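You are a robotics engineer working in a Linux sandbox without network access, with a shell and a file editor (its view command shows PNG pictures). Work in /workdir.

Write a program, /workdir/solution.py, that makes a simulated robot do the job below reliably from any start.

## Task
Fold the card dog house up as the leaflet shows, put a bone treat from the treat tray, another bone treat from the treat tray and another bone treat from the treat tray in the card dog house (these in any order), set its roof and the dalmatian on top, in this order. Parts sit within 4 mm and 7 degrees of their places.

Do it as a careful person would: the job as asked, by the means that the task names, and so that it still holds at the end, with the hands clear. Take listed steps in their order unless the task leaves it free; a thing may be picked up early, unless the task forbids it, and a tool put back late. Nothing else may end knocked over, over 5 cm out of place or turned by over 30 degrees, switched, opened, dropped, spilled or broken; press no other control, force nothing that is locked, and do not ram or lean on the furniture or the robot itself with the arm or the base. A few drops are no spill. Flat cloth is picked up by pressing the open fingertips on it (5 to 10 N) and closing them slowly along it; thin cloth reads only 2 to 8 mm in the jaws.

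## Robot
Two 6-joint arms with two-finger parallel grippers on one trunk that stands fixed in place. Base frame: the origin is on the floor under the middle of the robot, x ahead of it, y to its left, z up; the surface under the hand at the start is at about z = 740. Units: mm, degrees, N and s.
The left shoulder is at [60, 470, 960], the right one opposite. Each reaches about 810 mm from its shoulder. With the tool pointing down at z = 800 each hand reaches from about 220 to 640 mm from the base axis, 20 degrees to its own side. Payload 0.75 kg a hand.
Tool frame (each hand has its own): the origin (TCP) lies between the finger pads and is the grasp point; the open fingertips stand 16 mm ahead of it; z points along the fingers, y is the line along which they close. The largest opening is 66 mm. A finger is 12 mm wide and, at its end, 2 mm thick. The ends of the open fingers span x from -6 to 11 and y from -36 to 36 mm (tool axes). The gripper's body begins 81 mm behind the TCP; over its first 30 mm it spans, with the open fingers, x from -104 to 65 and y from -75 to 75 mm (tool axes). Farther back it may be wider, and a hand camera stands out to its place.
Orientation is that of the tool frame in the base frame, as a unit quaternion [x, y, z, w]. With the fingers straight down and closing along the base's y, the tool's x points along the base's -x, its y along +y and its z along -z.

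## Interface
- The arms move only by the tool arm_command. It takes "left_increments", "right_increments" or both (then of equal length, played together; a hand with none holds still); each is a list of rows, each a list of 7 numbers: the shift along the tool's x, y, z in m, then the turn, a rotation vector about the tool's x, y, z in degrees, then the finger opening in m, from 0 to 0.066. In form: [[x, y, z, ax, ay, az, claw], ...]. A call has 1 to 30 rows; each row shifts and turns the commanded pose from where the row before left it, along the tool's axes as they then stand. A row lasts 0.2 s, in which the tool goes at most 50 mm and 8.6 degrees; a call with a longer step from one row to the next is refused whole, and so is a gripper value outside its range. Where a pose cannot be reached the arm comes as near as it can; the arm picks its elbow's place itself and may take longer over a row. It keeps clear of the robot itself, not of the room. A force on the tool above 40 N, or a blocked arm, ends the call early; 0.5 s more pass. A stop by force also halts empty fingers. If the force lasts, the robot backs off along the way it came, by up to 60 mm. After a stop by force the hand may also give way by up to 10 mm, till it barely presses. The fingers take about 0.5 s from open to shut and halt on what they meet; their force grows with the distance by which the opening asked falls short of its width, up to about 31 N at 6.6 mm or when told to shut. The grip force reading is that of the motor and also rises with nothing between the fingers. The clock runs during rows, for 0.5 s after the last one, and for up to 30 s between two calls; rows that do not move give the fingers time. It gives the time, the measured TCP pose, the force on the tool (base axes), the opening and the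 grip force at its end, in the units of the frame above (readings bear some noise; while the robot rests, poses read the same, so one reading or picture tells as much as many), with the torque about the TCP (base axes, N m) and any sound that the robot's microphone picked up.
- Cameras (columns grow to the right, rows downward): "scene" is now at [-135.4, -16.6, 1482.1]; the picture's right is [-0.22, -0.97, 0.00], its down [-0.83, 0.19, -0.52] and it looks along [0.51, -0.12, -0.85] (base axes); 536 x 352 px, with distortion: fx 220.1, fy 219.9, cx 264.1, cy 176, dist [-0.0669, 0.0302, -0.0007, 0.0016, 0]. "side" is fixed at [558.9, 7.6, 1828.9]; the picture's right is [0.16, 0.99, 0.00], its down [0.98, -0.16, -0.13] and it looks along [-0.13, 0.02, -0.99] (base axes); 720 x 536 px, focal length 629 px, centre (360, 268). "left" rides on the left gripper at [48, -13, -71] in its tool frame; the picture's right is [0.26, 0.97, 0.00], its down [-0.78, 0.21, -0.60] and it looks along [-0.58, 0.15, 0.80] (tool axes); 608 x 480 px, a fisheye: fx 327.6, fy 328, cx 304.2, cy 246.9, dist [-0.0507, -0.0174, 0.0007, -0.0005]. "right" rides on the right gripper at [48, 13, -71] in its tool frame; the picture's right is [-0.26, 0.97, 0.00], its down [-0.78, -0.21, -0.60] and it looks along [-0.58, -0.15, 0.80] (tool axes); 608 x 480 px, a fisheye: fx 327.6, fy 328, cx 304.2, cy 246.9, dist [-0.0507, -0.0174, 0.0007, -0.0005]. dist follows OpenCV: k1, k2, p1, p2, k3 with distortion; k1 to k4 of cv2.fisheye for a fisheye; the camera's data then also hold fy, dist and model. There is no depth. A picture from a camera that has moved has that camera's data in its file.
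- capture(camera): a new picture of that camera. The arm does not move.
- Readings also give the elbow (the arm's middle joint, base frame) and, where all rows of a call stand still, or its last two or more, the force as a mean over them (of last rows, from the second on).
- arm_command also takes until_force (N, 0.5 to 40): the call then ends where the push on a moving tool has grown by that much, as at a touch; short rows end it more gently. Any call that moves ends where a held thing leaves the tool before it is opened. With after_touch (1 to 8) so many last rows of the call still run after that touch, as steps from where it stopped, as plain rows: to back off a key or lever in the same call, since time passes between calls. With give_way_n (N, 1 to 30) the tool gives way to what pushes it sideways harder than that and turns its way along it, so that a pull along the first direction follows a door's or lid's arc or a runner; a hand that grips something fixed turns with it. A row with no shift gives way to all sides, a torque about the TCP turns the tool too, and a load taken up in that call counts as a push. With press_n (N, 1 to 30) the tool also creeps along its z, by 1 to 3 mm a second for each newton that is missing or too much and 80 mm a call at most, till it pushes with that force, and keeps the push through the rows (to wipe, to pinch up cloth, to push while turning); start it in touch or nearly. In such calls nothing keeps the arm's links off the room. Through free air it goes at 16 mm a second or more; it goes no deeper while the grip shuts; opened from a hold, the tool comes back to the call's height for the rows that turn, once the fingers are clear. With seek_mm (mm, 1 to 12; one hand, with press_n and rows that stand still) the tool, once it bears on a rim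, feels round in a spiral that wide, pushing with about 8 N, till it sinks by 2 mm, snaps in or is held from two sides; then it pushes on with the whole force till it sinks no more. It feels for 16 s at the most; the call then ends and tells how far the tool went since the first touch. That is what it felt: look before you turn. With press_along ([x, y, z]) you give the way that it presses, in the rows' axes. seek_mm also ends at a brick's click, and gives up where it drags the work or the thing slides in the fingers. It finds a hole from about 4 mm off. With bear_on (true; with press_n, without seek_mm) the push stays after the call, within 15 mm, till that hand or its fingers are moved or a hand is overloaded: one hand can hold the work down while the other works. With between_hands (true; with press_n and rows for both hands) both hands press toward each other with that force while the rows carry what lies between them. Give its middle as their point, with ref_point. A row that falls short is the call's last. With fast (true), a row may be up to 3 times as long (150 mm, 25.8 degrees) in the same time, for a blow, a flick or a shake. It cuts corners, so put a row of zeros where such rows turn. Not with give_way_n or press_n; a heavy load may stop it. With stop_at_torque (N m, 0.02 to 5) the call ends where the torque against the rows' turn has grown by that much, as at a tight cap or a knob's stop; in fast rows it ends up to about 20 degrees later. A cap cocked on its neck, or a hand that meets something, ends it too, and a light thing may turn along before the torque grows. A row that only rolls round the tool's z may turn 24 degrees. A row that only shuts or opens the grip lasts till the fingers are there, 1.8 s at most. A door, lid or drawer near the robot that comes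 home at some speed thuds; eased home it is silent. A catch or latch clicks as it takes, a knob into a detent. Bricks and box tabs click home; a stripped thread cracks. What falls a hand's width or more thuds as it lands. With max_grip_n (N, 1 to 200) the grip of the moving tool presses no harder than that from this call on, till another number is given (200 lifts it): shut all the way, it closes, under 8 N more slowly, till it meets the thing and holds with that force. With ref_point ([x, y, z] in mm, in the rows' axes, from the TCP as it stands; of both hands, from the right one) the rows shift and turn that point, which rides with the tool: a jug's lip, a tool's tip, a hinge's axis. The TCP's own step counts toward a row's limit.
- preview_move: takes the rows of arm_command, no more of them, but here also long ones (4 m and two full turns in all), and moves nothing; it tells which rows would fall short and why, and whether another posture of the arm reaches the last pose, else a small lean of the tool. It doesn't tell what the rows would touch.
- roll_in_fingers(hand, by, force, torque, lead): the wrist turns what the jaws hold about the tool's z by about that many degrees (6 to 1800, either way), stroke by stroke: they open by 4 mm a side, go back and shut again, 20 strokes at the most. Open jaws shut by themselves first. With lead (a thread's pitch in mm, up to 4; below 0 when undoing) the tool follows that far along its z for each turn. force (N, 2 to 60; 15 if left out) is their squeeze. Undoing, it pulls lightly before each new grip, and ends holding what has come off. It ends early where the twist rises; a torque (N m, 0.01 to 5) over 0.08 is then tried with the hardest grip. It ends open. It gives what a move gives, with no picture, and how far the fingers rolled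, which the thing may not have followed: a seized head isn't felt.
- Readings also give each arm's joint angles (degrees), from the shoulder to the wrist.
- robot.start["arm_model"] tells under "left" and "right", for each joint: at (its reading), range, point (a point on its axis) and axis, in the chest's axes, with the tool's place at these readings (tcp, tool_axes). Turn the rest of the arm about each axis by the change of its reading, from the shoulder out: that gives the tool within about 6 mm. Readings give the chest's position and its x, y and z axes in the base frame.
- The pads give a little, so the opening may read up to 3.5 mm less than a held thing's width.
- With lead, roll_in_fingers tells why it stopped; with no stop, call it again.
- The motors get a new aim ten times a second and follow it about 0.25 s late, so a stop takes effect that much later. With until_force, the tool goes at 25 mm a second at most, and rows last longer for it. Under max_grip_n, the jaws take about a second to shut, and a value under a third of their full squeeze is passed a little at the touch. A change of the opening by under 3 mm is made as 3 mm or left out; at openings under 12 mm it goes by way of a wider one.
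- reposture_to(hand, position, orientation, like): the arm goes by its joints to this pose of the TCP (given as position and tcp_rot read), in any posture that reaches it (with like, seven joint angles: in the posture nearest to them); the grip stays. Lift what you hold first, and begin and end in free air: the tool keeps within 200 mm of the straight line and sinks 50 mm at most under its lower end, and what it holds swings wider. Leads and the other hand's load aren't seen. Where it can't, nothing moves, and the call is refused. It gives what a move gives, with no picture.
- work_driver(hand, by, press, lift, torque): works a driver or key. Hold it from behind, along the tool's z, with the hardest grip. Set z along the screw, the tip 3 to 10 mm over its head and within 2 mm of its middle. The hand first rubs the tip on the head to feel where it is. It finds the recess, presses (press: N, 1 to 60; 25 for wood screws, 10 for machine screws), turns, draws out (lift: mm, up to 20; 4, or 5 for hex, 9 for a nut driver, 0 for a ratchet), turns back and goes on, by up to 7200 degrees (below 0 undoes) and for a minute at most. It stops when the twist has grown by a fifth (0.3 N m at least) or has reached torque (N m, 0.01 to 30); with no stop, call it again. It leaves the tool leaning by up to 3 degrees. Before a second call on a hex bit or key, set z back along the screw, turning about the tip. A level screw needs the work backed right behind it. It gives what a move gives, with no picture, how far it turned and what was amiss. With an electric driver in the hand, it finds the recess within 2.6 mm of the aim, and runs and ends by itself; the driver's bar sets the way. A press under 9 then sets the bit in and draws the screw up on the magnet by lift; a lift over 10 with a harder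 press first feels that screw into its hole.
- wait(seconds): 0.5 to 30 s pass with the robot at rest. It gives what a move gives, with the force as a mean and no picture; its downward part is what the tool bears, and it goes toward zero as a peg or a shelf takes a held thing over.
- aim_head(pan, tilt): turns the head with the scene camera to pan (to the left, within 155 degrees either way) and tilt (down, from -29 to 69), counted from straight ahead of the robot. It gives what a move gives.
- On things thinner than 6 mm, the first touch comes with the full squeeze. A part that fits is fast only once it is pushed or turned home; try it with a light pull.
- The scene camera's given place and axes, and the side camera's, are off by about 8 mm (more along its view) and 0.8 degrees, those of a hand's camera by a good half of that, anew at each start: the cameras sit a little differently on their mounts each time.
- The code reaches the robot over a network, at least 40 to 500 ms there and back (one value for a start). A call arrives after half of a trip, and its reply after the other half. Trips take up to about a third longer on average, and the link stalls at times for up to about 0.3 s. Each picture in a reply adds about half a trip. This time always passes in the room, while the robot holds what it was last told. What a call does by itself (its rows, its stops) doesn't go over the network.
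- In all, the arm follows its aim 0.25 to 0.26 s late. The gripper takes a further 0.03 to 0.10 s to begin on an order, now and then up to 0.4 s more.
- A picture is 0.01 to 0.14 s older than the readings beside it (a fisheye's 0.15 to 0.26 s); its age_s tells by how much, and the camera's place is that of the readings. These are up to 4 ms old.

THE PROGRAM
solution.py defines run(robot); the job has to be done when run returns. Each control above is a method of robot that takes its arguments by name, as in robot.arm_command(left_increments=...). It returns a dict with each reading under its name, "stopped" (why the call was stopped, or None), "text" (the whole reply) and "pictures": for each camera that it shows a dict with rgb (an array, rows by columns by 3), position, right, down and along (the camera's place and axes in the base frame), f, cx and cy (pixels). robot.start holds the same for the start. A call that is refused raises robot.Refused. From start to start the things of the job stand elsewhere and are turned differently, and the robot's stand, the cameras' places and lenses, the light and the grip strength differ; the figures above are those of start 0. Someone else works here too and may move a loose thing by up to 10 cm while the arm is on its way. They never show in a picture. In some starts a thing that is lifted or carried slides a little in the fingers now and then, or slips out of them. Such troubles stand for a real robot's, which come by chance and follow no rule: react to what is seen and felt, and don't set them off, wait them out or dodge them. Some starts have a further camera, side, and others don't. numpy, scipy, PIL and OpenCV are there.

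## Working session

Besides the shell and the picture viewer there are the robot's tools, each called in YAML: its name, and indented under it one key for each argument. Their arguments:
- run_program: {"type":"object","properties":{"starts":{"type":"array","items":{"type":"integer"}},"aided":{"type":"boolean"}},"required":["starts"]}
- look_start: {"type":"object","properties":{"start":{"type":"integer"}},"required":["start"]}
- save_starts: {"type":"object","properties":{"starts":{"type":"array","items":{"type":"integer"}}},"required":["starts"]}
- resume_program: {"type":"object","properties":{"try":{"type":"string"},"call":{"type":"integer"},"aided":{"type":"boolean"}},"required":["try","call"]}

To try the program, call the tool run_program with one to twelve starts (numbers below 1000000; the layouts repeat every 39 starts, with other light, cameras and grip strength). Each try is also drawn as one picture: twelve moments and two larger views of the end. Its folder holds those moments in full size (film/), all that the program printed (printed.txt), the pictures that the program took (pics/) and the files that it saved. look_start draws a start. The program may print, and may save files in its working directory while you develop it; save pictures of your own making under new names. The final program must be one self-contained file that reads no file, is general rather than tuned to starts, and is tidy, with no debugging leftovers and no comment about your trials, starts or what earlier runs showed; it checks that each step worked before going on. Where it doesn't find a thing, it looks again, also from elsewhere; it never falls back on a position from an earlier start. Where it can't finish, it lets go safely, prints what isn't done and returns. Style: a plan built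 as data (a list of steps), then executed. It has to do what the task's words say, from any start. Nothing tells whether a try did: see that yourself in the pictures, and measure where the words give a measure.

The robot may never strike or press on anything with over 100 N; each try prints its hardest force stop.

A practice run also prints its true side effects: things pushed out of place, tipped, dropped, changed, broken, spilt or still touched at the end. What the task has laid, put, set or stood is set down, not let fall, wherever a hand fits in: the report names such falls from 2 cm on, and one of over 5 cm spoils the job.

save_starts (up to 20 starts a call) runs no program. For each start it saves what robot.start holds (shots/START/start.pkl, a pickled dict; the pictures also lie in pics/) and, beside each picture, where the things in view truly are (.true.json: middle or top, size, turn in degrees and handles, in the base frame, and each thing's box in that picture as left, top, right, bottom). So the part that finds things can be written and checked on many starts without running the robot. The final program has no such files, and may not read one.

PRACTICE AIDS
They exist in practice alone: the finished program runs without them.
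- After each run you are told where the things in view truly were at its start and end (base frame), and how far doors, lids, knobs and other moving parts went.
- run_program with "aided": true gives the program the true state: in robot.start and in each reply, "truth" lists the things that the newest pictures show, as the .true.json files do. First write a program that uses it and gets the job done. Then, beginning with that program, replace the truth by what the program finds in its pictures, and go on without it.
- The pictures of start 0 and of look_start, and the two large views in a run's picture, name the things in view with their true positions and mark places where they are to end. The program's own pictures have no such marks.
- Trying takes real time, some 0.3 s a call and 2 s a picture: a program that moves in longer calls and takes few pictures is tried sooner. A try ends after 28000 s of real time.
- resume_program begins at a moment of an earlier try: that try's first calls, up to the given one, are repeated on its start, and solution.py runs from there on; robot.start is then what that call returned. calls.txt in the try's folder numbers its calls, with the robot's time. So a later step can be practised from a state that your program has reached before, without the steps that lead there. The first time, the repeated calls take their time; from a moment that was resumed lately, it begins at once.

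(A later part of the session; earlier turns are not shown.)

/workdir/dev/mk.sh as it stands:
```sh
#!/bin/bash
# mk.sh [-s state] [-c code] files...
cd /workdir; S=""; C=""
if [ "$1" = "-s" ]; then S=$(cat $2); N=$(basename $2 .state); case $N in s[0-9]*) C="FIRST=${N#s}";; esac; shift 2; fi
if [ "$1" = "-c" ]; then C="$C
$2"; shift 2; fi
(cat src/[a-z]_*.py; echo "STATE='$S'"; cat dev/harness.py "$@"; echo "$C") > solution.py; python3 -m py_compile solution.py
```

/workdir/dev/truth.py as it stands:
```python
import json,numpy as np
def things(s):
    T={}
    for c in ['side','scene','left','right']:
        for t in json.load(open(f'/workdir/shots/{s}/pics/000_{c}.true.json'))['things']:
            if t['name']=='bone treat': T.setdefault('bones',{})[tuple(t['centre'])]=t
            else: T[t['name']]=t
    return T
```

```bash
cd /workdir && cat src/e_see.py src/f_room.py
```

```text
# ---------------------------------------------------------------- fitting models to pictures

class View:
    """A picture whose camera pose follows the belief."""

    def __init__(self, camera, arm=None):
        self.camera, self.arm = camera, arm
        self.q = None if arm is None else arm.q.copy()
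        self.blocks = arm.blocks if arm else ["head"]

    def posed(self, belief):
        if self.arm is None:
            return self.camera.at(self.camera.pose.nudged(belief["head"]))
        return self.camera.at(self.arm.true_pose(self.q, belief) @ self.arm.mount)


def fit(belief, view, model, spans=(12, 7, 4, 3), guess=None):
    """Refines the belief with one picture of a model, starting from a guessed pose; returns the matches that agree."""
    prior, blocks = belief.copy(), list(dict.fromkeys([*view.blocks, *model.blocks]))
    if guess is not None:
        corners = model.corners[view.posed(belief).shows(guess(model.corners), -60)]
        pixels = view.posed(belief).project(guess(corners))
        belief.refine(prior, blocks, lambda: (view.posed(belief).project(model.pose(corners)) - pixels).ravel() / 2, soft=50, rounds=4)
    for span in spans:
        points, seen, n = model.match(view.posed(belief), span)
        if len(seen) < 8:
            belief.adopt(prior)
            return 0

        def misfit():
            return np.sum((view.posed(belief).project(points()) - seen) * n, 1)
        belief.refine(prior, blocks, misfit, soft=max(0.6, span / 5), rounds=2)
    return int(np.sum(np.abs(misfit()) < 1))


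def search(pose, judge, reach, step, turns, lifts=(0,)):
    """The best of a grid of level shifts and turns of a pose; judge(axes, places) scores many places at once."""
    axis = step * np.arange(-(reach // step), reach // step + 1)
    places = pose.p + np.stack(np.meshgrid(axis, axis, lifts), -1).reshape(-1, 3)
    best = (-np.inf, pose)
    for turn in turns:
        R = rz(turn) @ pose.R
        score = judge(R, places[:, None])
        if score.max() > best[0]:
            best = (score.max(), Frame(places[score.argmax()], R))
    return best


def box_corners(*half):
    return np.stack(np.meshgrid(*[(-h, 0, h) for h in half]), -1).reshape(-1, 3).astype(float)


# ---------------------------------------------------------------- seeing the house

class House:
    """The card's pose on the table and the angles of its folds."""

    blocks = ["house", "folds"]
    corners = box_corners(70, 56, 0)

    def __init__(self, belief):
        self.belief = belief
        belief.set("house", [400, 0, 0], [200, 200, 90])
        belief.set("folds", np.zeros(len(HINGES)), np.full(len(HINGES), 0.2))

    @property
    def pose(self):
        return on_table(*self.place)

    @property
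    def place(self):
        return self.belief["house"]

    def panel(self, *name):
        return self.pose @ panel_frames(self.belief["folds"])[name]

    def fold(self, *hinge):
        return self.belief["folds"][HINGES.index(hinge)]

    def set_folds(self, angles, sigma=3):
        folds, sigmas = self.belief["folds"], self.belief.sigma("folds")
        for hinge, angle in angles.items():
            folds[HINGES.index(hinge)], sigmas[HINGES.index(hinge)] = angle, sigma
        self.belief.set("folds", folds, sigmas)

    def put(self, pose, sigma):
        self.belief.set("house", [*pose.p[:2], atan2(pose.R[1, 0], pose.R[0, 0])], sigma)

    def match(self, camera, span):
        """Looks across the predicted edges for the step from card to mat."""
        panels = placed_panels(self.belief)
        normal = turned_with_panels(panels, np.tile(UP, (len(EDGE_POINT), 1)))
        facing = np.sum(unit(camera.pose.p - on_panels(panels, EDGE_POINT)) * normal, 1)
        local = EDGE_POINT + UP * (CARD / 2 * np.sign(facing))[:, None]
        world = on_panels(panels, local)
        shown = camera.shows(world) & (np.abs(facing) > 0.1) & ~hidden_by_panels(camera.pose.p, world, panels, EDGE_PANEL)
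        uv, n = camera.across(world, turned_with_panels(panels, EDGE_TANGENT), turned_with_panels(panels, EDGE_OUT))
        steps, lines = scan(uv, n, span)
        beyond = np.max([sample(camera.layer("mat"), lines + d * n[:, None]) for d in (1.5, 3, 6)], 0)
        score = -slope(camera.layer("red"), lines) * sample(camera.layer("card"), lines - 3 * n[:, None]) * beyond
        offset, strength = summit(score, steps)
        good = shown & (strength > 4)
        return lambda: on_panels(placed_panels(self.belief), local, good), (uv + n * offset[:, None])[good], n[good]

    def outline(self, eye, margin):
        """Pairs of points just inside and just outside the house's outline as seen from the eye, in its frame."""
        panels = placed_panels(self.belief)
        inside, outside = (on_panels(panels, EDGE_POINT + d * EDGE_OUT) for d in (-margin, margin))
        apart = np.linalg.norm(np.cross(unit(inside - eye), outside - inside), axis=1) > 0.6 * margin
        clear = apart & ~hidden_by_panels(eye, eye + 4 * (outside - eye), panels)
        return self.pose.inv()(inside[clear]), self.pose.inv()(outside[clear])

    def find(self, camera, reach, step, turns, lifts=(0,)):
        """The pose at which the house's outline best meets the picture's, and the share of it that does."""
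        pose = self.pose

        def judge(R, places):
            eye = pose(Frame(pose.p, R).inv()(camera.pose.p))
            inside, outside = (part[::2] @ R.T + places for part in self.outline(eye, 0.8 * step))
            return (camera.read("card", inside) * camera.read("mat", outside)).sum(1) / (inside.shape[1] + 10)
        return search(pose, judge, reach, step, turns, lifts)

    def borne_out(self, camera):
        """The share of the outline in view at which the picture agrees with the belief."""
        inside, outside = (self.pose(part) for part in self.outline(camera.pose.p, 4))
        agrees = camera.read("card", inside) * camera.read("mat", outside)
        differs = camera.read("mat", inside) + camera.read("card", outside) * camera.read("lit", inside) / 2
        return agrees.sum() / (agrees.sum() + np.minimum(differs, 1).sum() + 3)

    def judge_folds(self, camera, evidence, folds, moving):
        """How well the cut edges of the moving panels meet edges in the picture, and their faces meet card."""
        panels = placed_panels(self.belief, folds)
        mine = EDGE_IS_CUT & np.isin(EDGE_PANEL, moving)
        rim, face = (on_panels(panels, EDGE_POINT - d * EDGE_OUT, mine) for d in (0, 5))
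        shown = camera.shows(rim) & ~hidden_by_panels(camera.pose.p, rim, panels, EDGE_PANEL[mine])
        shown = shown * np.maximum(camera.read("lit", rim), camera.read("lit", face))
        return np.sum(shown * sample(evidence, camera.project(rim))) - np.sum(camera.read("mat", face))

    def measure(self, camera, hinges, choices):
        """Sets some folds to the choice of angles that the picture bears out best; returns its score."""
        columns = [HINGES.index(hinge) for hinge in hinges]
        moving = [list(SHAPES).index(hinge) for hinge in hinges]
        evidence = camera.layer("contrast") - 0.5
        known = np.zeros(evidence.shape, np.uint8)
        edges = camera.project(on_panels(placed_panels(self.belief), EDGE_POINT))
        for k, name in enumerate(SHAPES):
            if k not in moving and not (name[0] == "ear" and ("gable", name[2]) in hinges):
                line = edges[EDGE_PANEL == k].round().astype(np.int32)
                steps = np.linalg.norm(np.diff(EDGE_POINT[EDGE_PANEL == k], axis=0), axis=1)
                cv2.polylines(known, np.split(line, np.flatnonzero(steps > 8) + 1), False, 1, 7)
        evidence[known > 0] = np.minimum(evidence[known > 0], 0.1)
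        trials = np.tile(self.belief["folds"], (len(choices), 1))
        trials[:, columns] = np.reshape(choices, (len(choices), -1))
        scores = [self.judge_folds(camera, evidence, folds, moving) for folds in trials]
        self.set_folds(dict(zip(hinges, trials[np.argmax(scores), columns])), 2)
        return max(scores)


# ---------------------------------------------------------------- keeping clear

def hand_balls(hand, pose, opening):
    """The hand as balls: rows of x, y, z and radius."""
    balls = [(52, -14 * SIDE[hand], -77, 13), (-82, 0, -112, 29), (-45, 0, -115, 18), (0, 0, -125, 34), (0, 0, -185, 38)]
    balls += [(x, y, -95, 16) for x in (-12, 8) for y in (-60, -36, -12, 12, 36, 60)]
    for s in ENDS:
        for depth in (8, 20, 35, 52, 72):
            r = 1.4 + 0.2 * depth
            balls += [(TIP[0] - 0.07 * depth + e * (3.4 + 0.08 * depth), s * (opening / 2 + 0.05 * depth + r),
                       TIP[2] - depth, r) for e in ENDS]
    balls = np.array(balls, float)
    return np.c_[pose(balls[:, :3]), balls[:, 3]]


def lowest(hand, pose):
    balls = hand_balls(hand, pose, 66)
    return np.min(balls[:, 2] - balls[:, 3])


def gap_between(a, b):
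    return np.min(np.linalg.norm(a[:, None, :3] - b[:, :3], axis=2) - a[:, None, 3] - b[:, 3])


def gap_to_box(balls, frame, half):
    outside = np.abs(frame.inv()(balls[:, :3])) - half
    return np.min(np.linalg.norm(np.maximum(outside, 0), axis=1) + np.minimum(outside.max(1), 0) - balls[:, 3])


def gap_to_panel(balls, frame, corners):
    local = frame.inv()(balls[:, :3])
    sides = unit(np.cross(np.roll(corners, -1, 0) - corners, UP))
    sides *= np.sign(np.sum(sides * (corners - corners.mean(0)), 1, keepdims=True))
    beside = np.maximum(np.sum((local[:, None] - corners) * sides, 2).max(1), 0)
    return np.min(np.hypot(beside, local[:, 2]) - balls[:, 3])


class Plan:
    """A map of the table seen from above, with the distance from each cell to the nearest other thing."""

    CELL = 4.0
    X, Y = np.arange(150, 800, CELL), np.arange(-700, 701, CELL)

    def __init__(self, camera, house):
        self.points = np.stack([*np.meshgrid(self.X, self.Y, indexing="ij"), np.full((len(self.X), len(self.Y)), TABLE)], -1)
        mat = camera.read("mat", self.points) > 0.5
        self.edge = np.percentile(self.X[mat[:, np.abs(self.Y) < 450].argmax(0)], 30)
        cells = self.points.reshape(-1, 3)
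        own = hidden_by_panels(camera.pose.p, cells - 2 * UP, placed_panels(house.belief)).reshape(mat.shape)
        self.own = cv2.dilate(own.astype(np.uint8), np.ones((7, 7), np.uint8)) > 0
        brightest = np.maximum(camera.read("red", self.points), camera.read("green", self.points))
        things = ~mat & ~self.own & (brightest > 70) & (self.points[..., 0] > self.edge + 16)
        self.things = cv2.morphologyEx(things.astype(np.uint8), cv2.MORPH_OPEN, np.ones((4, 4), np.uint8)) > 0
        self.distance = self.CELL * cv2.distanceTransform((~self.things).astype(np.uint8), cv2.DIST_L2, 5)

    def room(self, points):
        cells = (np.asarray(points, float)[..., :2] - (self.X[0], self.Y[0])) / self.CELL
        return sample(self.distance, np.clip(cells, 0, np.array(self.distance.shape) - 1)[..., ::-1])

    def gap(self, balls, height=115):
        """How far a hand keeps from the things on the table, taking all of them to be that high."""
        beside = self.room(balls[:, :3])
        return np.min(np.hypot(beside, np.maximum(balls[:, 2] - TABLE - height, 0)) - balls[:, 3])
```

```bash
cd /workdir && cat src/h_bench.py src/i_shift.py
```

```text
# ---------------------------------------------------------------- the workbench

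TRAVEL = TABLE + 145
DOWN = aim(-UP, [-1, 0, 0])
OTHER = {"left": "right", "right": "left"}


class Bench(Body):
    """The robot with what it knows of the things on the table."""

    def __init__(self, robot):
        super().__init__(robot)
        self.belief.set("head", np.zeros(6), [7, 7, 10, 0.7, 0.7, 0.7])
        self.house, self.plan = House(self.belief), None

    def view(self, name):
        return View(self.picture(name), self.arms.get(name))

    def over(self, hand, pose, height=TRAVEL):
        """The pose above a given one at which the hand travels, drawn in if that is out of reach."""
        pose = pose.shifted(max(height - lowest(hand, pose), 0) * UP)
        inward = unit((shoulder(hand) - pose.p) * (1, 1, 0))
        return pose.shifted(1.1 * np.clip(self.arms[hand].joints_for(pose)[1] - REACH, 0, 60) * inward)

    def rise(self, *hands, height=TRAVEL):
        arms = [self.arms[hand] for hand in hands if lowest(hand, self.arms[hand].target) < height - 5]
        if any(arm.push.any() for arm in arms):
            self.move(speed=5, **{arm.hand: Goal(arm.target.shifted(6 * UP)) for arm in arms})
        if arms:
            self.move(**{arm.hand: self.over(arm.hand, arm.target, height) for arm in arms})

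    def travel(self, **goals):
        self.rise(*goals)
        self.swing(**{hand: Goal(self.over(hand, goal.pose), goal.opening) for hand, goal in goals.items()})

    def park(self, *hands):
        goals = {hand: Goal(Frame([250, 400 * SIDE[hand], 1010], DOWN)) for hand in hands}
        goals = {hand: goal for hand, goal in goals.items() if np.linalg.norm(goal.pose.p - self.arms[hand].target.p) > 25}
        if goals:
            self.travel(**goals)

    def let_go(self, hand, opening=36):
        arm = self.arms[hand]
        if arm.push.any():
            self.move(rest=1, **{hand: Goal(arm.target)})
        self.move(rest=2, **{hand: Goal(arm.target, opening)})
        self.rise(hand)

    def relocate(self, view, reach, step, turns, lifts=(0,)):
        """Looks for the house around its last place; returns how well the picture bears out what was found."""
        _, guess = self.house.find(view.posed(self.belief), reach, step, turns, lifts)
        self.belief.loosen("house", [reach / 2, reach / 2, np.ptp(turns) / 4])
        fit(self.belief, view, self.house, (10, 6, 4, 3) if view.arm else (4, 3), guess)
        return self.house.borne_out(view.posed(self.belief))

    def survey(self):
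        """Finds the house and maps the table with the head's camera."""
        self.park(*SIDE)
        for _ in range(2):
            view, before = self.view("scene"), self.belief.copy()
            for reach, turn in ((40, 18), (130, 48), (300, 90)):
                self.belief.adopt(before)
                if self.belief.sigma("house")[0] < 2 * reach and self.relocate(view, reach, 10, np.arange(-turn, turn + 1, 6)) > 0.6:
                    self.plan = Plan(view.posed(self.belief), self.house)
                    return view.posed(self.belief)
            self.belief.adopt(before)
            self.take(self.robot.aim_head(pan=np.clip(self.house.place[1] / 12, -20, 20), tilt=58))
            self.belief.set("head", np.zeros(6), [7, 7, 10, 0.7, 0.7, 0.7])
        raise Stopped("the card house is not to be seen")

    def look(self, hand):
        """Refines the house's pose and the arm's error with a picture from the hand; returns the view."""
        view, place = self.view(hand), self.house.place
        self.belief.loosen("house", [2, 2, 1.2])
        self.belief.loosen("folds", 0.7 * (np.abs(self.belief["folds"]) > 5))
        before, doubt = self.belief.copy(), self.belief.sigma("house")[0] + self.belief.sigma(view.blocks[0])[0] * 10
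        fit(self.belief, view, self.house)
        quality, direct = self.house.borne_out(view.posed(self.belief)), self.belief.copy()
        if quality < 0.75:
            self.belief.adopt(before)
            other = self.relocate(view, 42, 6, np.arange(-12, 13, 4), (-12, 0, 12))
            if other < quality + 0.1:
                self.belief.adopt(direct)
            quality = max(quality, other)
        if quality < 0.45 or np.linalg.norm((self.house.place - place)[:2]) > 20 + 2 * doubt:
            self.belief.adopt(before)
            raise Stopped("the house is not where it was")
        return view

    def approach(self, hand, frame, hover, near=None, tolerance=0.8):
        """Takes a hand down to goals in a frame that follows the house, looking on the way."""
        self.travel(**{hand: hover.within(frame())})
        self.look(hand)
        self.move(free=True, **{hand: hover.within(frame())})
        if near:
            self.look(hand)
            if np.linalg.norm(near.pose.p - hover.pose.p) > 15:
                self.move(free=True, **{hand: near.within(frame())})
            self.settle(hand, near.within(frame()).pose, tolerance)


# ---------------------------------------------------------------- moving the house about

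MAT_FRICTION = 0.3
STAND_EDGE = 205.0


def ways_to(start, goal):
    """The ways from one place (x, y, yaw) to another: straight over, then round either way."""
    turn = wrap(goal[2] - start[2])
    for turn in [turn] if abs(turn) < 150 else [turn, turn - 360 * np.sign(turn)]:
        over = np.linspace(start, [*goal[:2], start[2]], int(np.linalg.norm(goal[:2] - start[:2]) / 15) + 2)
        yield np.vstack([over, np.linspace(over[-1], over[-1] + [0, 0, turn], int(abs(turn) / 9) + 2)[1:]])


def best_way(ways, holds, merit):
    """The hold that gets farthest along one of the ways; merit(hold, place) is below zero where it can't be kept."""
    best = (0, None, None)
    for way in ways:
        for hold in holds:
            merits = list(itertools.takewhile(lambda m: m >= 0, (merit(hold, place) for place in way)))
            score = len(merits) / len(way) + 0.1 * min(merits) if len(merits) > 1 else 0
            if score > best[0]:
                best = (score, hold, way[:len(merits)])
    if best[1] is None:
        raise Stopped("the house is out of reach")
    return best[1:]


def steer(bench, goal, press=6):
    """Slides and turns the flat blank with the shut fingers of both hands pressed on it."""
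    house = bench.house

    def fingertips(hold, place):
        azimuth, radius, leans = hold
        spoke = rz(azimuth + place[2] - house.place[2]) @ vec(radius, 0, 0)
        return {hand: touch(on_table(*place).p + SIDE[hand] * spoke + UP, rx(-SIDE[hand] * lean) @ DOWN, 0)
                for hand, lean in zip(SIDE, leans)}

    def merit(hold, place):
        poses = {hand: g.pose for hand, g in fingertips(hold, place).items()}
        margin = min(bench.arms[hand].margin(pose) for hand, pose in poses.items())
        if margin < 3 or min(pose.p[0] for pose in poses.values()) < max(STAND_EDGE + 30, bench.plan.edge + 5):
            return -1
        balls = [hand_balls(hand, pose, 0) for hand, pose in poses.items()]
        apart = gap_between(*balls)
        clear = min(map(bench.plan.gap, balls))
        return -1 if apart < 22 else min(margin / 20, 1) / 4 + np.clip(clear / 50 + 0.5, 0, 1) - sum(hold[2]) / 1000 + 0.1

    holds = itertools.product(range(30, 151, 10), (98, 84), ((6, 4), (6, 20), (20, 4), (20, 20), (6, 32)))
    hold, way = best_way(ways_to(house.place, goal), list(holds), merit)
    bench.travel(**fingertips(hold, house.place))
    for hand in SIDE:
        bench.look(hand)
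    way += np.linspace(house.place - way[0], np.zeros(3), len(way))
    stages = [fingertips(hold, place) for place in way]
    bench.move(free=True, **{hand: g.shifted(8 * UP) for hand, g in stages[0].items()})
    bench.move(speed=4, rest=1, **{hand: Goal(g.pose, 0, -press * UP) for hand, g in stages[0].items()})
    track = {hand: [Goal(b[hand].pose, 0, press * (MAT_FRICTION * unit(b[hand].pose.p - a[hand].pose.p) - UP))
                    for a, b in zip(stages, stages[1:])] for hand in SIDE}
    try:
        bench.move(speed=8, rest=2, **track)
        short = {hand: (goals[-1].pose(TIP) - bench.arms[hand].pose(TIP)) * (1, 1, 0) for hand, goals in track.items()}
        if 5 < max(map(np.linalg.norm, short.values())) < 30:
            bench.move(speed=4, rest=2, **{hand: track[hand][-1].shifted(short[hand]) for hand in SIDE})
    finally:
        left, right = (arm.pose(TIP) for arm in bench.arms.values())
        yaw = way[0][2] + atan2(*(left - right)[1::-1]) - hold[0]
        house.put(on_table(*(left + right)[:2] / 2, yaw), [10, 10, 8])
    bench.move(rest=1, **{hand: Goal(Frame(arm.pose.p, arm.target.R).shifted(4 * UP)) for hand, arm in bench.arms.items()})


def carry(bench, goal):
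    """Slides and turns the house, holding it by the peak of a standing gable."""
    house = bench.house

    def grip(hold):
        _, end, flip, lean = hold
        axes = aim([sin(lean), -end * cos(lean), 0], [flip, 0, 0])
        return house.pose.inv() @ house.panel("gable", end) @ Frame(vec(0, end * (GABLE_APEX - 14), 0), axes)

    def merit(hold, place):
        margin = bench.arms[hold[0]].margin(on_table(*place) @ grips[hold])
        return -1 if margin < 4 else min(margin / 20, 1) / 2 + 0.5 - abs(hold[3]) / 50

    standing = [end for end in ENDS if house.fold("gable", end) > 60]
    grips = {hold: grip(hold) for hold in itertools.product(SIDE, standing, ENDS, (0, -20, 20))}
    hold, way = best_way(ways_to(house.place, goal), list(grips), merit)
    hand, arm = hold[0], bench.arms[hold[0]]
    bench.park(OTHER[hand])
    bench.travel(**{hand: Goal(house.pose @ grips[hold], 40)})
    bench.look(hand)
    way += np.linspace(house.place - way[0], np.zeros(3), len(way))
    held = grip(hold)
    bench.move(free=True, **{hand: house.pose @ held})
    bench.move(rest=2, **{hand: Goal(arm.target, 0)})
    poses = [(on_table(*place) @ held).shifted(3 * UP) for place in way]
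    try:
        bench.move(speed=15, rest=1, **{hand: poses + [poses[-1].shifted(-3 * UP)]})
    finally:
        house.put(arm.pose @ held.inv(), [6, 6, 4])
    bench.let_go(hand, 40)


def bring(bench, choose, tolerance=(14, 14, 5)):
    """Takes the house to the place (x, y, yaw) that choose() names after each survey."""
    for _ in range(7):
        bench.survey()
        goal = choose()
        miss = goal - bench.house.place
        if np.all(np.abs([*miss[:2], wrap(miss[2])]) < tolerance):
            return
        (carry if max(bench.house.fold("gable", end) for end in ENDS) > 60 else steer)(bench, goal)
    raise Stopped("the house can't be brought into place")
```

```bash
cd /workdir && cat src/j_fold.py src/z_plan.py dev/harness.py dev/lib.py dev/sh.py
```

```text
# ---------------------------------------------------------------- folding
# The left hand folds while the right one holds the card. Goals are given in a flap's frame:
# the house's frame turned so that its y points out along that flap, toward the left hand.

FLAP_TURN = {("gable", 1): 0, ("gable", -1): 180, ("outer", 1): -90, ("outer", -1): 90}
FLAP_YAW = {"gable": 10, "outer": 0}
SWEEP = 186.0
NIP = 3.0
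WALL_CHAIN = ("outer", "top", "inner")


def leaning(lean, yaw=0):
    return rz(yaw) @ rx(-lean) @ DOWN


FLAT_HOLD = touch([-100, -22, 1], ry(-20) @ DOWN, 10)


def gable_hold(x):
    return Goal(Frame([x, -38, 68], aim([0, sin(30), -cos(30)], [0, 1, 0])), 36)


def gable_stroke(angle, radius=None, out=0, up=0, nip=0, down=0):
    """The outer fingertip on the gable's sloping edge, and later behind its face, with the gable at this angle."""
    def at(angles, values):
        return np.interp(angle, angles, values)
    radius, yaw = radius or at([40, 75], [96.4, 84]), at([0, 40, 90], [-34, -28, 0])
    point = vec(at([60, 100], [10, 0]), GABLE_HINGE + radius * cos(angle) + at([40, 90], [0, 1]) * sin(angle),
                radius * sin(angle) + at([30, 90], [-1, 1]) * abs(cos(angle)))
    push = nip * unit(FLAT_HOLD.pose(TIP) - point) - down * UP
    return touch(point + out * rz(yaw)[:, 1] + up * UP, leaning(at([0, 30, 70], [5, 18, 36]), yaw), at([100, 135], [50, 24]), 1, push)


def ear_stroke(end, angle):
    """The shut fingers behind the ear of the gable at this end of the flap's x, with the ear at this angle."""
    point = vec(end * GABLE_HINGE, EAR_HINGE - 7, 22) + rz(end * angle) @ vec(12 * end, 36, 0)
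    return touch(point, aim([0, -sin(25), -cos(25)], [0, -1, 0]), 0)


def wall_stroke(y, z, lean, opening=60, finger=1, nip=0, down=0):
    return touch([0, y, z], leaning(lean), opening, finger, [0, -nip, -down])


def inner_face(outer, bend, depth):
    """A point (y, z) just off the inner wall's back, this far from its hinge."""
    def along(angle):
        return vec(cos(angle), sin(angle))
    return (vec(WALL_HINGE, 0) + (TOP_HINGE - WALL_HINGE) * along(outer) + (INNER_HINGE - TOP_HINGE) * along(outer + bend / 2)
            + depth * along(outer + bend) + 2 * along(outer + bend - 90))


def wall_pinch(z, opening):
    return wall_stroke(WALL_HINGE + 1.5, z, 0, opening)


FOLDING_POSES = ([("gable", "right", FLAT_HOLD)] + [("gable", "left", gable_stroke(a)) for a in (0, 90, 158)]
                 + [("outer", "right", gable_hold(GABLE_HINGE)), ("outer", "left", wall_pinch(5, 36))]
                 + [("outer", "left", wall_stroke(y, z, lean)) for y, z, lean in ((WALL_END, 0, 5), (150, 45, 40))]
                 + [("outer", "left", ear_stroke(end, a)) for end in ENDS for a in (-30, 150)])


def folding_spot(bench):
    """The place where the blank can be turned round freely and both hands reach their work."""
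    spots = np.stack(np.meshgrid(np.arange(330, 481, 8.0), np.arange(-120, 201, 8.0)), -1).reshape(-1, 2)
    spots = np.vstack([bench.house.place[:2], spots])
    merits = (np.minimum(bench.plan.room(spots) - SWEEP, 14) + np.minimum(spots[:, 0] - bench.plan.edge - 115, 0) / 2
              - np.linalg.norm(spots - (390, 15), axis=1) / 25 - np.linalg.norm(spots - spots[0], axis=1) / 15)
    best = (-np.inf, None)
    for k in np.argsort(-merits):
        if merits[k] < best[0]:
            break
        margin = min(bench.arms[hand].margin(on_table(*spots[k], FLAP_YAW[kind]) @ goal.pose) for kind, hand, goal in FOLDING_POSES)
        best = max(best, (merits[k] + 6 * min(margin - 4, 0), k))
    return spots[best[1]]


def present(bench, flap):
    """Turns a flap toward the left hand; returns the function that gives the flap's frame."""
    bring(bench, lambda: np.r_[folding_spot(bench), FLAP_YAW[flap[0]] - FLAP_TURN[flap]])
    return lambda: bench.house.pose @ Frame(R=rz(FLAP_TURN[flap]))


def stroke(bench, frame, goals, **pace):
    """Moves the left hand while the right one leans against its push."""
    holder, goals = bench.arms["right"], [goal.within(frame) for goal in goals]
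    holding = [Goal(holder.target, None, holder.push[2] * UP - 0.5 * goal.push * (1, 1, 0)) for goal in goals]
    bench.move(left=goals, right=holding, **pace)


def inspect(bench, frame, goal, hinges, choices):
    """Measures some folds with a picture from the left hand."""
    house = bench.house
    bench.travel(left=goal.within(frame()))
    view = bench.view("left")
    house.measure(view.posed(bench.belief), hinges, choices)
    house.set_folds({hinge: house.fold(*hinge) for hinge in hinges}, 10)
    bench.belief.loosen("house", [5, 5, 3])
    fit(bench.belief, view, house)
    house.measure(view.posed(bench.belief), hinges, choices)
    if house.borne_out(view.posed(bench.belief)) < 0.6:
        bench.relocate(view, 42, 6, np.arange(-16, 17, 4))
        house.measure(view.posed(bench.belief), hinges, choices)
    return [house.fold(*hinge) for hinge in hinges]


def raise_gable(bench, end):
    """Lifts a gable by its edge and bends it over so far that it springs back to upright."""
    house, hinge, bend = bench.house, ("gable", end), 153
    frame = present(bench, hinge)
    bench.approach("right", frame, FLAT_HOLD.shifted(16 * UP), FLAT_HOLD.shifted(5 * UP), 1.5)
    bench.move(rest=1, right=Goal(FLAT_HOLD.pose, None, -12 * UP).within(frame()))
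    for _ in range(6):
        angle = house.fold(*hinge)
        if angle < 15:
            bench.approach("left", frame, gable_stroke(0, out=7, up=16), gable_stroke(0, out=4, up=6))
            bench.move(speed=2, rest=1, left=gable_stroke(0, out=3, up=-0.5, down=3).within(frame()))
            stroke(bench, frame(), [gable_stroke(0, nip=NIP, down=1)] * 2 + [gable_stroke(a, nip=NIP * np.interp(a, [25, 55], [1, 0]))
                                    for a in (0.6, 1.2, 1.8, 2.4, 3, *range(6, 61, 6))], speed=4)
            first = 60
        else:
            first = angle - 14
            bench.approach("left", frame, gable_stroke(first, 130))
            bench.move(speed=15, left=gable_stroke(first, 88).within(frame()))
        over = [gable_stroke(a, np.interp(a, [40, 75], [88, 84])).within(frame()) for a in np.linspace(first, bend, 14)]
        bench.move(speed=7, left=over[1:])
        bench.wait(14)
        back = [gable_stroke(a) for a in np.linspace(bend, 74, 8)] + [gable_stroke(74, 125)]
        bench.move(speed=9, left=[goal.within(frame()) for goal in back])
        angle, = inspect(bench, frame, touch([30, 85, 190], leaning(8), 66), [hinge], np.arange(0, 125, 1.5))
        house.set_folds({("ear", sx, end): -13 * min(angle / 90, 1) ** 3 for sx in ENDS}, 6)
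        if angle > 83:
            return bench.rise("right")
        if angle > 65:
            bend = min(bend + (90 - angle) * 1.3, 166)
    raise Stopped("the gable doesn't stay up")


def hold_gable(bench, frame, end):
    goal = gable_hold(end * GABLE_HINGE)
    bench.approach("right", frame, goal.shifted(35 * UP), goal, 1.2)
    pose = bench.arms["right"].target
    bench.move(rest=2, right=Goal(pose, 0))
    bench.move(rest=1, right=Goal(pose, 0, -10 * UP))


def fold_ear(bench, frame, side, end):
    """Bends one ear in so far that it springs back to square, while the right hand holds its gable."""
    hinge, bend = ("ear", side, -side * end), 145
    for _ in range(4):
        if bench.house.fold(*hinge) > 72:
            return
        hold_gable(bench, frame, end)
        first = bench.house.fold(*hinge) - 20
        bench.approach("left", frame, ear_stroke(end, first))
        bench.move(speed=5, left=[ear_stroke(end, a).within(frame()) for a in np.linspace(first, bend, 18)])
        bench.wait(10)
        bench.move(speed=7, left=[ear_stroke(end, a).within(frame()) for a in np.linspace(bend, 62, 9)])
        bench.rise("left")
        bench.let_go("right")
        overview = touch([0, 95, 150], aim([0, -sin(10), -cos(10)], [0, -1, 0]), 66)
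        angle, = inspect(bench, frame, overview, [hinge], np.arange(-20, 140, 2))
        if angle > 55:
            bend = min(bend + 85 - angle, 162)
    if bench.house.fold(*hinge) <= 72:
        raise Stopped("an ear doesn't stay in")


def fold_ears(bench, side):
    frame = present(bench, ("outer", side))
    for end in (1, -1):
        fold_ear(bench, frame, side, end)


def lift_wall(bench, frame, side):
    """Lifts a wall by the edge of its inner panel until the outer fingertip is under it."""
    house, hinges, length = bench.house, [(part, side) for part in WALL_CHAIN], WALL_END - INNER_HINGE
    states = [(outer, 0.6 * bend, 0.4 * bend) for outer in (0, 3, 6, *range(10, 91, 5)) for bend in (0, 12, 25, 45)]
    for _ in range(6):
        bench.approach("left", frame, wall_stroke(WALL_END + 7, 14, 5), wall_stroke(WALL_END + 3.5, 5, 5))
        bench.move(speed=2, rest=1, left=wall_stroke(WALL_END + 2.5, -1.5, 5, down=3).within(frame()))
        way = [wall_stroke(WALL_END, -1, 5, nip=NIP, down=1)] * 2 + [wall_stroke(WALL_END - 0.5, z, 5, nip=NIP) for z in (0, 1, 2)]
        way += [wall_stroke(INNER_HINGE + (length - 0.8) * cos(a), length * sin(a), np.interp(a, [0, 40], [5, 25]),
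                            nip=NIP * np.interp(a, [15, 40], [1, 0.2])) for a in np.linspace(4, 45, 9)]
        way += [wall_stroke(*inner_face(*state), lean) for *state, lean in ((8, 50, 45, 32), (20, 50, 38, 38), (32, 50, 33, 40), (44, 52, 31, 40))]
        stroke(bench, frame(), way, speed=5)
        house.measure(bench.view("left").posed(bench.belief), hinges, states)
        if house.fold("outer", side) > 30:
            return
        bench.rise("left")
    raise Stopped("the wall doesn't come up")


def squeeze(bench, goals, **pace):
    """Moves the left hand on through goals even where the card gives way between its fingers."""
    for goal in goals:
        try:
            bench.move(left=goal, **pace)
        except Stopped as stop:
            if "left the tool" not in str(stop):
                raise
            bench.move(left=goal[-1], **pace)


def roll_wall(bench, frame):
    """Stands the lifted wall up, rolls its inner panel over the ears and pinches it shut at the foot."""
    y, z = inner_face(90, 70, 18)
    way = [wall_stroke(*inner_face(*state), 40) for state in ((58, 45, 30), (72, 42, 29), (82, 44, 27), (88, 52, 24), (90, 62, 21))]
    way += [wall_stroke(y, z, 40, opening) for opening in np.linspace(60, 14, 10)]
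    way += [wall_stroke(y, z, lean, 14) for lean in np.linspace(36, 0, 10)]
    way += [wall_stroke(y - 14, z, 0, opening, -1) for opening in np.linspace(14, 54, 11)]
    way += [wall_stroke(y - 12, 39, 0, opening, -1) for opening in np.linspace(54, 37, 6)]
    way += [wall_pinch(20, 36), wall_pinch(4, 36)]
    bench.move(speed=4.5, rest=1, left=[goal.within(frame) for goal in way])
    closing = [[Goal(wall_pinch(4, max(opening, 7)).pose, opening).within(frame) for opening in part] for part in ((32, 28, 24, 20, 16, 12, 8), (0,))]
    squeeze(bench, closing, speed=3, rest=3)


def seat_wall(bench, frame):
    """Presses on the wall's top, over its two tabs."""
    press = touch([0, 66.5, 53], aim(-UP, [0, -1, 0]), 50)
    bench.approach("left", frame, press.shifted(19 * UP), press.shifted(6 * UP))
    bench.move(speed=2, rest=4, left=[Goal(press.pose, None, -force * UP).within(frame()) for force in (3, 9)])
    bench.rise("left")


def fold_wall(bench, side):
    """Raises a wall, rolls it over the ears and clicks its tabs into the base."""
    frame = present(bench, ("outer", side))
    hold_gable(bench, frame, -1)
    lift_wall(bench, frame, side)
    clicks = bench.clicks
    roll_wall(bench, frame())
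    bench.let_go("left", 24)
    bench.house.set_folds({(part, side): 90 for part in WALL_CHAIN}, 1.5)
    bench.house.set_folds({("ear", side, end): 90 for end in ENDS}, 0.5)
    seat_wall(bench, frame)
    bench.let_go("right")
    if bench.clicks - clicks < 2:
        raise Stopped("the wall's tabs didn't click")


# ---------------------------------------------------------------- the plan

def get_ready(bench):
    """Finds where the hands' cameras sit, and the blank."""
    bench.swing(**{hand: Goal(arm.target, 66) for hand, arm in bench.arms.items()})
    for hand, arm in bench.arms.items():
        arm.mount, _ = find_mount(bench.picture(hand), hand, arm.width)
    bench.take(bench.robot.aim_head(pan=0, tilt=54))
    bench.survey()
    yaw = wrap(bench.house.place[2] - FLAP_YAW["gable"], 180) + FLAP_YAW["gable"]
    bench.house.put(on_table(*bench.house.place[:2], yaw), [12, 12, 2])


STEPS = [
    ("find the flat house", get_ready),
    ("raise the first gable", raise_gable, 1),
    ("raise the second gable", raise_gable, -1),
    ("fold the ears of one side in", fold_ears, 1),
    ("fold the ears of the other side in", fold_ears, -1),
    ("raise one wall and lock it over its ears", fold_wall, -1),
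    ("raise the other wall and lock it over its ears", fold_wall, 1),
]


def free_hands(bench):
    for hand in SIDE:
        try:
            bench.let_go(hand, max(bench.arms[hand].width, 24))
        except Stopped as stop:
            print(f"The {hand} hand was stopped while drawing back: {stop}")


def carry_out(bench, title, action, *details):
    for _ in range(3):
        try:
            action(bench, *details)
            return True
        except (Stopped, bench.robot.Refused) as stop:
            print(f"Trying to {title}: {stop}")
            free_hands(bench)
    return False


def run(robot):
    bench = Bench(robot)
    for number, step in enumerate(STEPS):
        if not carry_out(bench, *step):
            print("Not done: " + "; ".join(title for title, *_ in STEPS[number:]))
            return
    bench.park(*SIDE)
    print("All steps are done.")


# ================= development harness (not part of the final program)
import pickle,base64,zlib,time,traceback,io
np.set_printoptions(precision=1, suppress=True, linewidth=220)
NAMES={('gable',-1):'front gable',('gable',1):'back gable',('ear',-1,-1):'left front ear',('ear',-1,1):'left back ear',('ear',1,-1):'right front ear',('ear',1,1):'right back ear',
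 ('outer',-1):'left outer wall',('top',-1):'left wall top',('inner',-1):'left inner wall',('outer',1):'right outer wall',('top',1):'right wall top',('inner',1):'right inner wall'}
_out=open('trace.txt','w'); _print=print; _log=open('log.pkl','wb')
def trace(*a): _print(*a,file=_out); _out.flush()
def print(*a): _print(*a); trace('>>',*a)
class Spy:
    def __init__(s,r,n=0): s.r=r; s.start=r.start; s.n=n; s.truth={}; s.see(r.start); s.Refused=r.Refused
    def see(s,out):
        s.now=out.get('truth') or []
        for t in s.now: s.truth[t['name']]=t
    def __getattr__(s,k):
        f=getattr(s.r,k)
        def g(**kw):
            out=f(**kw); s.n+=1; s.clock=out.get('clock')
            if k=='capture': s.pic=out['pictures'][kw['camera']]; s.see(out)
            if out.get('heard'): trace('   #%d heard'%s.n,out['heard'])
            if out.get('stopped'): trace('   #%d stopped'%s.n,out['stopped'])
            return out
        return g
def plain(o):
    if isinstance(o,np.ndarray) or o is None or isinstance(o,(int,float,str,np.generic)): return o
    if isinstance(o,(list,tuple)): return type(o)(plain(x) for x in o)
    if isinstance(o,dict): return {k:plain(v) for k,v in o.items()}
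    if isinstance(o,Arm): return {'__arm':o.hand}
    if isinstance(o,Belief): return {'__belief':1}
    return {'__cls':type(o).__name__,'d':plain(o.__dict__)}
def unplain(o,b):
    if isinstance(o,(list,tuple)): return type(o)(unplain(x,b) for x in o)
    if not isinstance(o,dict): return o
    if '__arm' in o: return b.arms[o['__arm']]
    if '__belief' in o: return b.belief
    if '__cls' in o:
        c=globals()[o['__cls']]; x=c.__new__(c); x.__dict__.update(unplain(o['d'],b)); return x
    return {k:unplain(v,b) for k,v in o.items()}
def dump(b):
    return dict(n=b.robot.n,belief=(b.belief.x.copy(),b.belief.P.copy(),dict(b.belief.index)),arms={h:plain(a.__dict__) for h,a in b.arms.items()},
      rest=plain({k:v for k,v in b.__dict__.items() if k not in('robot','reply','belief','arms','plan')}))
def restore(b,st):
    b.belief.x,b.belief.P,index=st['belief']; extra={k:v for k,v in b.belief.index.items() if k not in index}; b.belief.index=index
    for k,v in extra.items(): b.belief.set(k,np.zeros(len(v)),np.ones(len(v)))
    for h,d in st['arms'].items(): b.arms[h].__dict__.update(unplain(d,b))
    b.__dict__.update(unplain(st['rest'],b))
def mark(b,name):
    open('%s.state'%name,'w').write(base64.b64encode(zlib.compress(pickle.dumps(dump(b)))).decode()); trace('MARK',name,b.robot.n)
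def true_house(b):
    T={t['name']:t for t in b.robot.now}; t=T.get('card dog house') or b.robot.truth.get('card dog house')
    if not t: return ''
    f=-1 if abs(wrap(t['yaw']-b.house.place[2]))>90 else 1
    e=b.house.place-[*t['centre'][:2],t['yaw']]; e[2]=wrap(e[2],180); out=[]
    for hn in HINGES:
        u=T.get('card dog house '+NAMES[(hn[0],*[f*x for x in hn[1:]])])
        if u and max(abs(u['now']),abs(b.house.fold(*hn)))>1.5 and not(abs(u['now']-90)<2.5 and abs(b.house.fold(*hn)-90)<2.5) and not (u['now']<-8 and abs(u['now']-b.house.fold(*hn))<6):
            out.append(hn[0][0]+''.join('+' if x>0 else '-' for x in hn[1:])+' %.0f/%.0f'%(b.house.fold(*hn),u['now']))
    return 'err %s %s'%(e,' '.join(out))+(' TILT %d'%t['tilt'] if t['tilt']>1 else '')
def tell(b,h,tag='',F=None):
    F=F or b.house.pose; a=b.arms[h]
    trace('   #%d'%b.robot.n,tag,h[0],'tip',F.inv()(a.pose(TIP)),'err',(a.pose(TIP)-a.target(TIP))@F.R,'F',(a.force@F.R).round(),'w',a.width)
BENCH=[None]
def after(owner,name,report):
    f=getattr(owner,name) if isinstance(owner,type) else owner[name]
    def g(*a,**k):
        r=f(*a,**k); report(BENCH[0],r,*a,**k); return r
    setattr(owner,name,g) if isinstance(owner,type) else owner.__setitem__(name,g)
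def _pic(b,r,s,name):
    pic=dict(b.robot.pic); pic['rgb']=cv2.imencode('.png',np.asarray(pic['rgb']))[1]
    st=dump(b); st.update(cam=name,pic=pic,truth=b.robot.now,tag=[f.name for f in traceback.extract_stack() if f.name not in('g','_pic','view','picture')][-3:])
    pickle.dump(st,_log); _log.flush()
after(Body,'picture',_pic)
after(Bench,'survey',lambda b,r,*a:trace(' #%d survey'%b.robot.n,b.house.place,'q%.2f'%b.house.borne_out(r),'room %.0f edge %.0f'%(b.plan.room(b.house.place[None])[0],b.plan.edge),true_house(b)))
after(Bench,'look',lambda b,r,s,h:trace('  #%d look'%b.robot.n,h[0],'q%.2f'%b.house.borne_out(r.posed(b.belief)),true_house(b)) if VERBOSE or b.house.borne_out(r.posed(b.belief))<.75 else 0)
after(House,'measure',lambda b,r,s,c,hinges,ch:trace('  #%d measure'%b.robot.n,hinges[0],'%.1f'%r,np.array([s.fold(*h) for h in hinges]),true_house(b)))
after(globals(),'best_way',lambda b,r,*a:trace('  way',r[0],r[1][0],r[1][-1]))
VERBOSE=0; LAST=99; FIRST=0
_carry_out=carry_out
def carry_out(b,title,*a):
    k=[s[0] for s in STEPS].index(title)
    if k<FIRST or k>LAST: return True
    mark(b,'s%d'%k); t=time.time(); r=_carry_out(b,title,*a)
    trace('STEP',k,title,r,'calls',b.robot.n,'clock',b.robot.clock,'real %.0f'%(time.time()-t)); return r
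_init=Bench.__init__
def _init2(b,robot):
    st=pickle.loads(zlib.decompress(base64.b64decode(STATE))) if STATE else None
    _init(b,Spy(robot,st['n'] if st else 0)); BENCH[0]=b
    if st: restore(b,st)
Bench.__init__=_init2
_run=run
def run(robot):
    try: _run(robot)
    except Exception: print(traceback.format_exc()[-900:])
    mark(BENCH[0],'end')
import sys,glob,pickle,json,os,time
_src=''.join(open(f).read() for f in sorted(glob.glob('/workdir/src/[a-z]_*.py')))
exec(compile(_src,'src','exec'))
_h=open('/workdir/dev/harness.py').read()
exec(_h[_h.index('def plain'):_h.index('def mark')])
np.set_printoptions(precision=1, suppress=True, linewidth=200)
sys.path.insert(0,'/workdir/dev')
from truth import things
def start(s): return pickle.load(open(f'/workdir/shots/{s}/start.pkl','rb'))
def log(run):
    f=open(glob.glob(f'/workdir/runs/{run}*')[0]+'/log.pkl','rb'); L={}
    while True:
        try: l=pickle.load(f)
        except EOFError: return L
        L[l['n']]=l
def pic(l): p=dict(l['pic']); p['rgb']=cv2.imdecode(p['rgb'],1); return p
class Dummy:
    def __init__(s,st): s.start=st
_S0=None
def bench_at(l):
    global _S0
    _S0=_S0 or start(0)
    b=Bench(Dummy(_S0)); st=copy.deepcopy({k:l[k] for k in('belief','arms','rest')}); restore(b,st)
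    return b,View(Camera(pic(l)),b.arms.get(l['cam']))
def show(ims,cols,out='/workdir/v/a.png',sc=1):
    ims=[cv2.resize(np.ascontiguousarray(i[...,::-1]),None,fx=sc,fy=sc,interpolation=cv2.INTER_AREA if sc<1 else cv2.INTER_CUBIC) for i in ims]
    H=max(i.shape[0] for i in ims);W=max(i.shape[1] for i in ims)
    ims=[cv2.copyMakeBorder(i,0,H-i.shape[0],0,W-i.shape[1],0) for i in ims]
    while len(ims)%cols: ims.append(ims[0]*0)
    cv2.imwrite(out,np.vstack([np.hstack(ims[i:i+cols]) for i in range(0,len(ims),cols)]))
from lib import *
# sh.py RUN cols scale n...
L=log(sys.argv[1])
if len(sys.argv)<3: print(' '.join('%d%s:%s'%(n,l['cam'][0],l['tag'][-1]) for n,l in L.items())); sys.exit()
ims=[]
for n in sys.argv[4:]:
    n=min(L,key=lambda k:abs(k-int(n))); l=L[n]; im=pic(l)['rgb'].copy()
    if l['cam']=='scene': im=cv2.resize(im[60:300,116:420],None,fx=2,fy=2,interpolation=cv2.INTER_CUBIC)
    cv2.putText(im,'%d %s'%(n,l['tag'][-1]),(5,22),0,0.8,(255,255,0),2); ims.append(im)
show(ims,int(sys.argv[2]),sc=float(sys.argv[3]))
```

```bash
cd /workdir && dev/mk.sh -c 'VERBOSE=1' && ls runs | tail -5
```

```text
024_start6
025_start6
026_start6
027_start6
028_start6
```

run_program:
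  starts: [0]
  aided: true

```text
start 0: the program ran to its end; ended at 435 s after 157 calls; force stops 0; side effects: none; picture: runs/029_start0/film.png
truly, at the start (base frame, mm): card dog house middle [463.0, 38.0, 741.0], turned 120.0 degrees; bone treat middle [433.0, 399.0, 753.0], turned 82.0 degrees; card dog house inside top [460.0, 36.0, 742.0], turned 120.0 degrees; bone treat middle [492.0, 379.0, 753.0], turned 75.0 degrees; bone treat middle [551.0, 358.0, 753.0], turned 68.0 degrees; red dog house roof middle [518.0, -329.0, 792.0], turned -129.0 degrees; stamped dalmatian middle [379.0, -254.0, 804.0], turned -85.0 degrees; card dog house right inner wall middle [386.0, 170.0, 741.0], turned to -0.0 degrees (shut 90.0, open 0.0); card dog house right wall top middle [400.0, 146.0, 741.0], turned to -0.0 degrees (shut 90.0, open 0.0); card dog house right outer wall middle [414.0, 121.0, 741.0], turned to 0.0 degrees (shut 90.0, open 0.0); card dog house right front ear middle [486.0, 158.0, 741.0], turned to 0.0 degrees (shut 90.0, open 0.0); card dog house right back ear middle [347.0, 77.0, 741.0], turned to 0.0 degrees (shut 90.0, open 0.0); card dog house back gable middle [379.0, -12.0, 741.0], turned to -0.0 degrees (shut 90.0, open 0.0); treat tray middle [492.0, 379.0, 746.0], turned 75.0 degrees; card dog house left back ear middle [441.0, -83.0, 741.0], turned to 0.0 degrees (shut 90.0, open 0.0); card dog house front gable middle [548.0, 87.0, 741.0], turned to -0.0 degrees (shut 90.0, open 0.0)
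truly, at the end (base frame, mm): card dog house middle [444.0, 66.0, 741.0], turned 9.0 degrees; bone treat middle [433.0, 399.0, 753.0], turned 82.0 degrees; card dog house inside top [444.0, 70.0, 742.0], turned 9.0 degrees; bone treat middle [492.0, 379.0, 753.0], turned 75.0 degrees; bone treat middle [551.0, 358.0, 753.0], turned 68.0 degrees; red dog house roof middle [518.0, -329.0, 792.0], turned -129.0 degrees; stamped dalmatian middle [379.0, -254.0, 804.0], turned -85.0 degrees; treat tray middle [492.0, 379.0, 746.0], turned 75.0 degrees; roof holder middle [457.0, -247.0, 754.0], turned -85.0 degrees; card dog house left back ear middle [344.0, 112.0, 765.0], turned to -12.3 degrees (shut 90.0, open 0.0); card dog house back gable middle [436.0, 121.0, 783.0], turned to 90.6 degrees (shut 90.0, open 0.0)
truly, parts that move: card dog house right inner wall turns from 90 (shut) to 0 (open) degrees: -0 at the start, -0 to -0 on the way, -0 at the end; card dog house right wall top turns from 90 (shut) to 0 (open) degrees: -0 at the start, -0 to 0.5 on the way, 0.5 at the end; card dog house right outer wall turns from 90 (shut) to 0 (open) degrees: 0 at the start, 0 to 3 on the way, -0 at the end; card dog house right front ear turns from 90 (shut) to 0 (open) degrees: 0 at the start, -27.5 to 1.3 on the way, -13.2 at the end; card dog house right back ear turns from 90 (shut) to 0 (open) degrees: 0 at the start, -26.3 to 2.9 on the way, -12.3 at the end; card dog house back gable turns from 90 (shut) to 0 (open) degrees: -0 at the start, -0 to 151.8 on the way, 90.6 at the end; card dog house left back ear turns from 90 (shut) to 0 (open) degrees: 0 at the start, -26.3 to 0.7 on the way, -12.3 at the end; card dog house front gable turns from 90 (shut)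 to 0 (open) degrees: -0 at the start, -0 to 152.8 on the way, 91.3 at the end
Trying to fold the ears of one side in: the card house is not to be seen
Trying to fold the ears of one side in: the card house is not to be seen
Trying to fold the ears of one side in: the card house is not to be seen
Not done: fold the ears of one side in; fold the ears of the other side in; raise one wall and lock it over its ears; raise the other wall and lock it over its ears
```

```bash
cd /workdir && cat runs/029_start0/trace.txt; cd dev; python3 sh.py 029
```

```text
MARK s0 0
 #6 survey [448.2  33.5 -59. ] q0.96 room 186 edge 222 err [-14.8  -4.5   1. ] 
STEP 0 find the flat house True calls 6 clock None real 11
MARK s1 6
 #7 survey [448.7  34.2 -59. ] q0.96 room 186 edge 222 err [-14.3  -3.8   1. ] 
  way (30, 84, (20, 4)) [448.7  34.2 -59. ] [442.  48.  10.]
  #9 look l q0.98 err [-9.9 -1.6  1.6] 
  #10 look r q0.97 err [-9.4 -6.5  0.5] 
 #17 survey [439.9  61.7  -2.9] q0.95 room 210 edge 226 err [-10.1  -2.3   0.1] 
  way (50, 84, (20, 20)) [439.9  61.7  -2.9] [439.9  61.7  10. ]
  #19 look l q0.97 err [-7.8 -1.   0.4] 
  #20 look r q0.97 err [-9.1 -4.1  0.3] 
 #28 survey [443.3  62.    7.4] q0.96 room 207 edge 226 err [-9.7 -3.   0.4] 
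  #30 look r q0.97 err [-9.2 -2.2 -0. ] 
  #32 look r q0.94 err [-9.  -2.5 -0.1] 
  #38 look l q0.98 err [-7.7 -1.3  0.3] 
  #40 look l q0.97 err [-7.2 -1.2  0.2] 
  #51 measure ('gable', 1) 12.7 [1.5] err [-7.2 -2.2  0.2] 
  #51 measure ('gable', 1) 16.6 [4.5] err [-9.1 -2.5  0.6] g+ 4/0
  #53 look l q0.98 err [-8.6 -1.4  0.4] g+ 2/0
  #55 look l q0.97 err [-7.7 -1.4  0.5] 
  #67 measure ('gable', 1) 15.8 [1.5] err [-7.7 -1.4  0.5] 
  #67 measure ('gable', 1) 16.6 [4.5] err [-9.  -1.8  0.6] g+ 4/0
  #69 look l q0.98 err [-8.1 -0.9  0.5] g+ 2/0
  #71 look l q0.96 err [-7.3 -0.7  0.7] e-+ 2/1
  #84 measure ('gable', 1) 6.9 [6.] err [-6.3 -2.7 -0.3] g+ 6/2 e-+ 2/1
  #84 measure ('gable', 1) 16.7 [6.] err [-8.9 -1.8  0.5] g+ 6/2 e-+ 2/1
  #86 look l q0.98 err [-8.2 -0.7  0.3] g+ 3/2
  #88 look l q0.97 err [-8.2 -0.8  0.3] g+ 3/2 e-+ 3/1
  #98 measure ('gable', 1) 9.5 [93.] err [-8.2 -0.8  0.3] g+ 93/91 e-+ 3/-13 e++ -0/-13
  #98 measure ('gable', 1) 9.8 [91.5] err [-8.4 -3.2  0.4] e-+ 3/-13 e++ -0/-13
STEP 1 raise the first gable True calls 100 clock 277.9 real 311
MARK s2 100
 #102 survey [442.7  65.    8.5] q0.67 room 211 edge 226 err [-8.3 -2.   0.5] 
  way ('left', 1, 1, -20) [442.7  65.    8.5] [434.  64. 190.]
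  #104 look l q0.92 err [-7.4 -2.   0.4] g+ 93/91
 #112 survey [ 436.3   65.3 -170.9] q0.62 room 217 edge 230 err [-7.7 -1.7  0.1] 
  #114 look r q0.87 err [-8.1 -1.9  0. ] 
  #116 look r q0.75 err [-8.4 -1.8 -0.1] 
  #121 look l q0.98 err [-8.  -1.6 -0.1] 
  #123 look l q0.97 err [-7.1 -1.4 -0.1] 
  #136 measure ('gable', -1) 7.7 [93.] err [-8.1 -1.4 -0.1] g- 93/91 e-- 0/-12 e+- -0/-12
  #136 measure ('gable', -1) 7.5 [90.] err [-9.3 -4.  -0.3] e-- 0/-12 e+- -0/-12
STEP 2 raise the second gable True calls 138 clock 381.6 real 112
MARK s3 138
>> Trying to fold the ears of one side in: the card house is not to be seen
>> Trying to fold the ears of one side in: the card house is not to be seen
>> Trying to fold the ears of one side in: the card house is not to be seen
STEP 3 fold the ears of one side in False calls 157 clock 435.0 real 58
>> Not done: fold the ears of one side in; fold the ears of the other side in; raise one wall and lock it over its ears; raise the other wall and lock it over its ears
MARK end 157
2l:get_ready 3r:get_ready 6s:survey 7s:survey 9l:look 10r:look 17s:survey 19l:look 20r:look 28s:survey 30r:look 32r:look 38l:look 40l:look 51l:inspect 53l:look 55l:look 67l:inspect 69l:look 71l:look 84l:inspect 86l:look 88l:look 98l:inspect 102s:survey 104l:look 112s:survey 114r:look 116r:look 121l:look 123l:look 136l:inspect 140s:survey 142s:survey 146s:survey 148s:survey 152s:survey 154s:survey
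```

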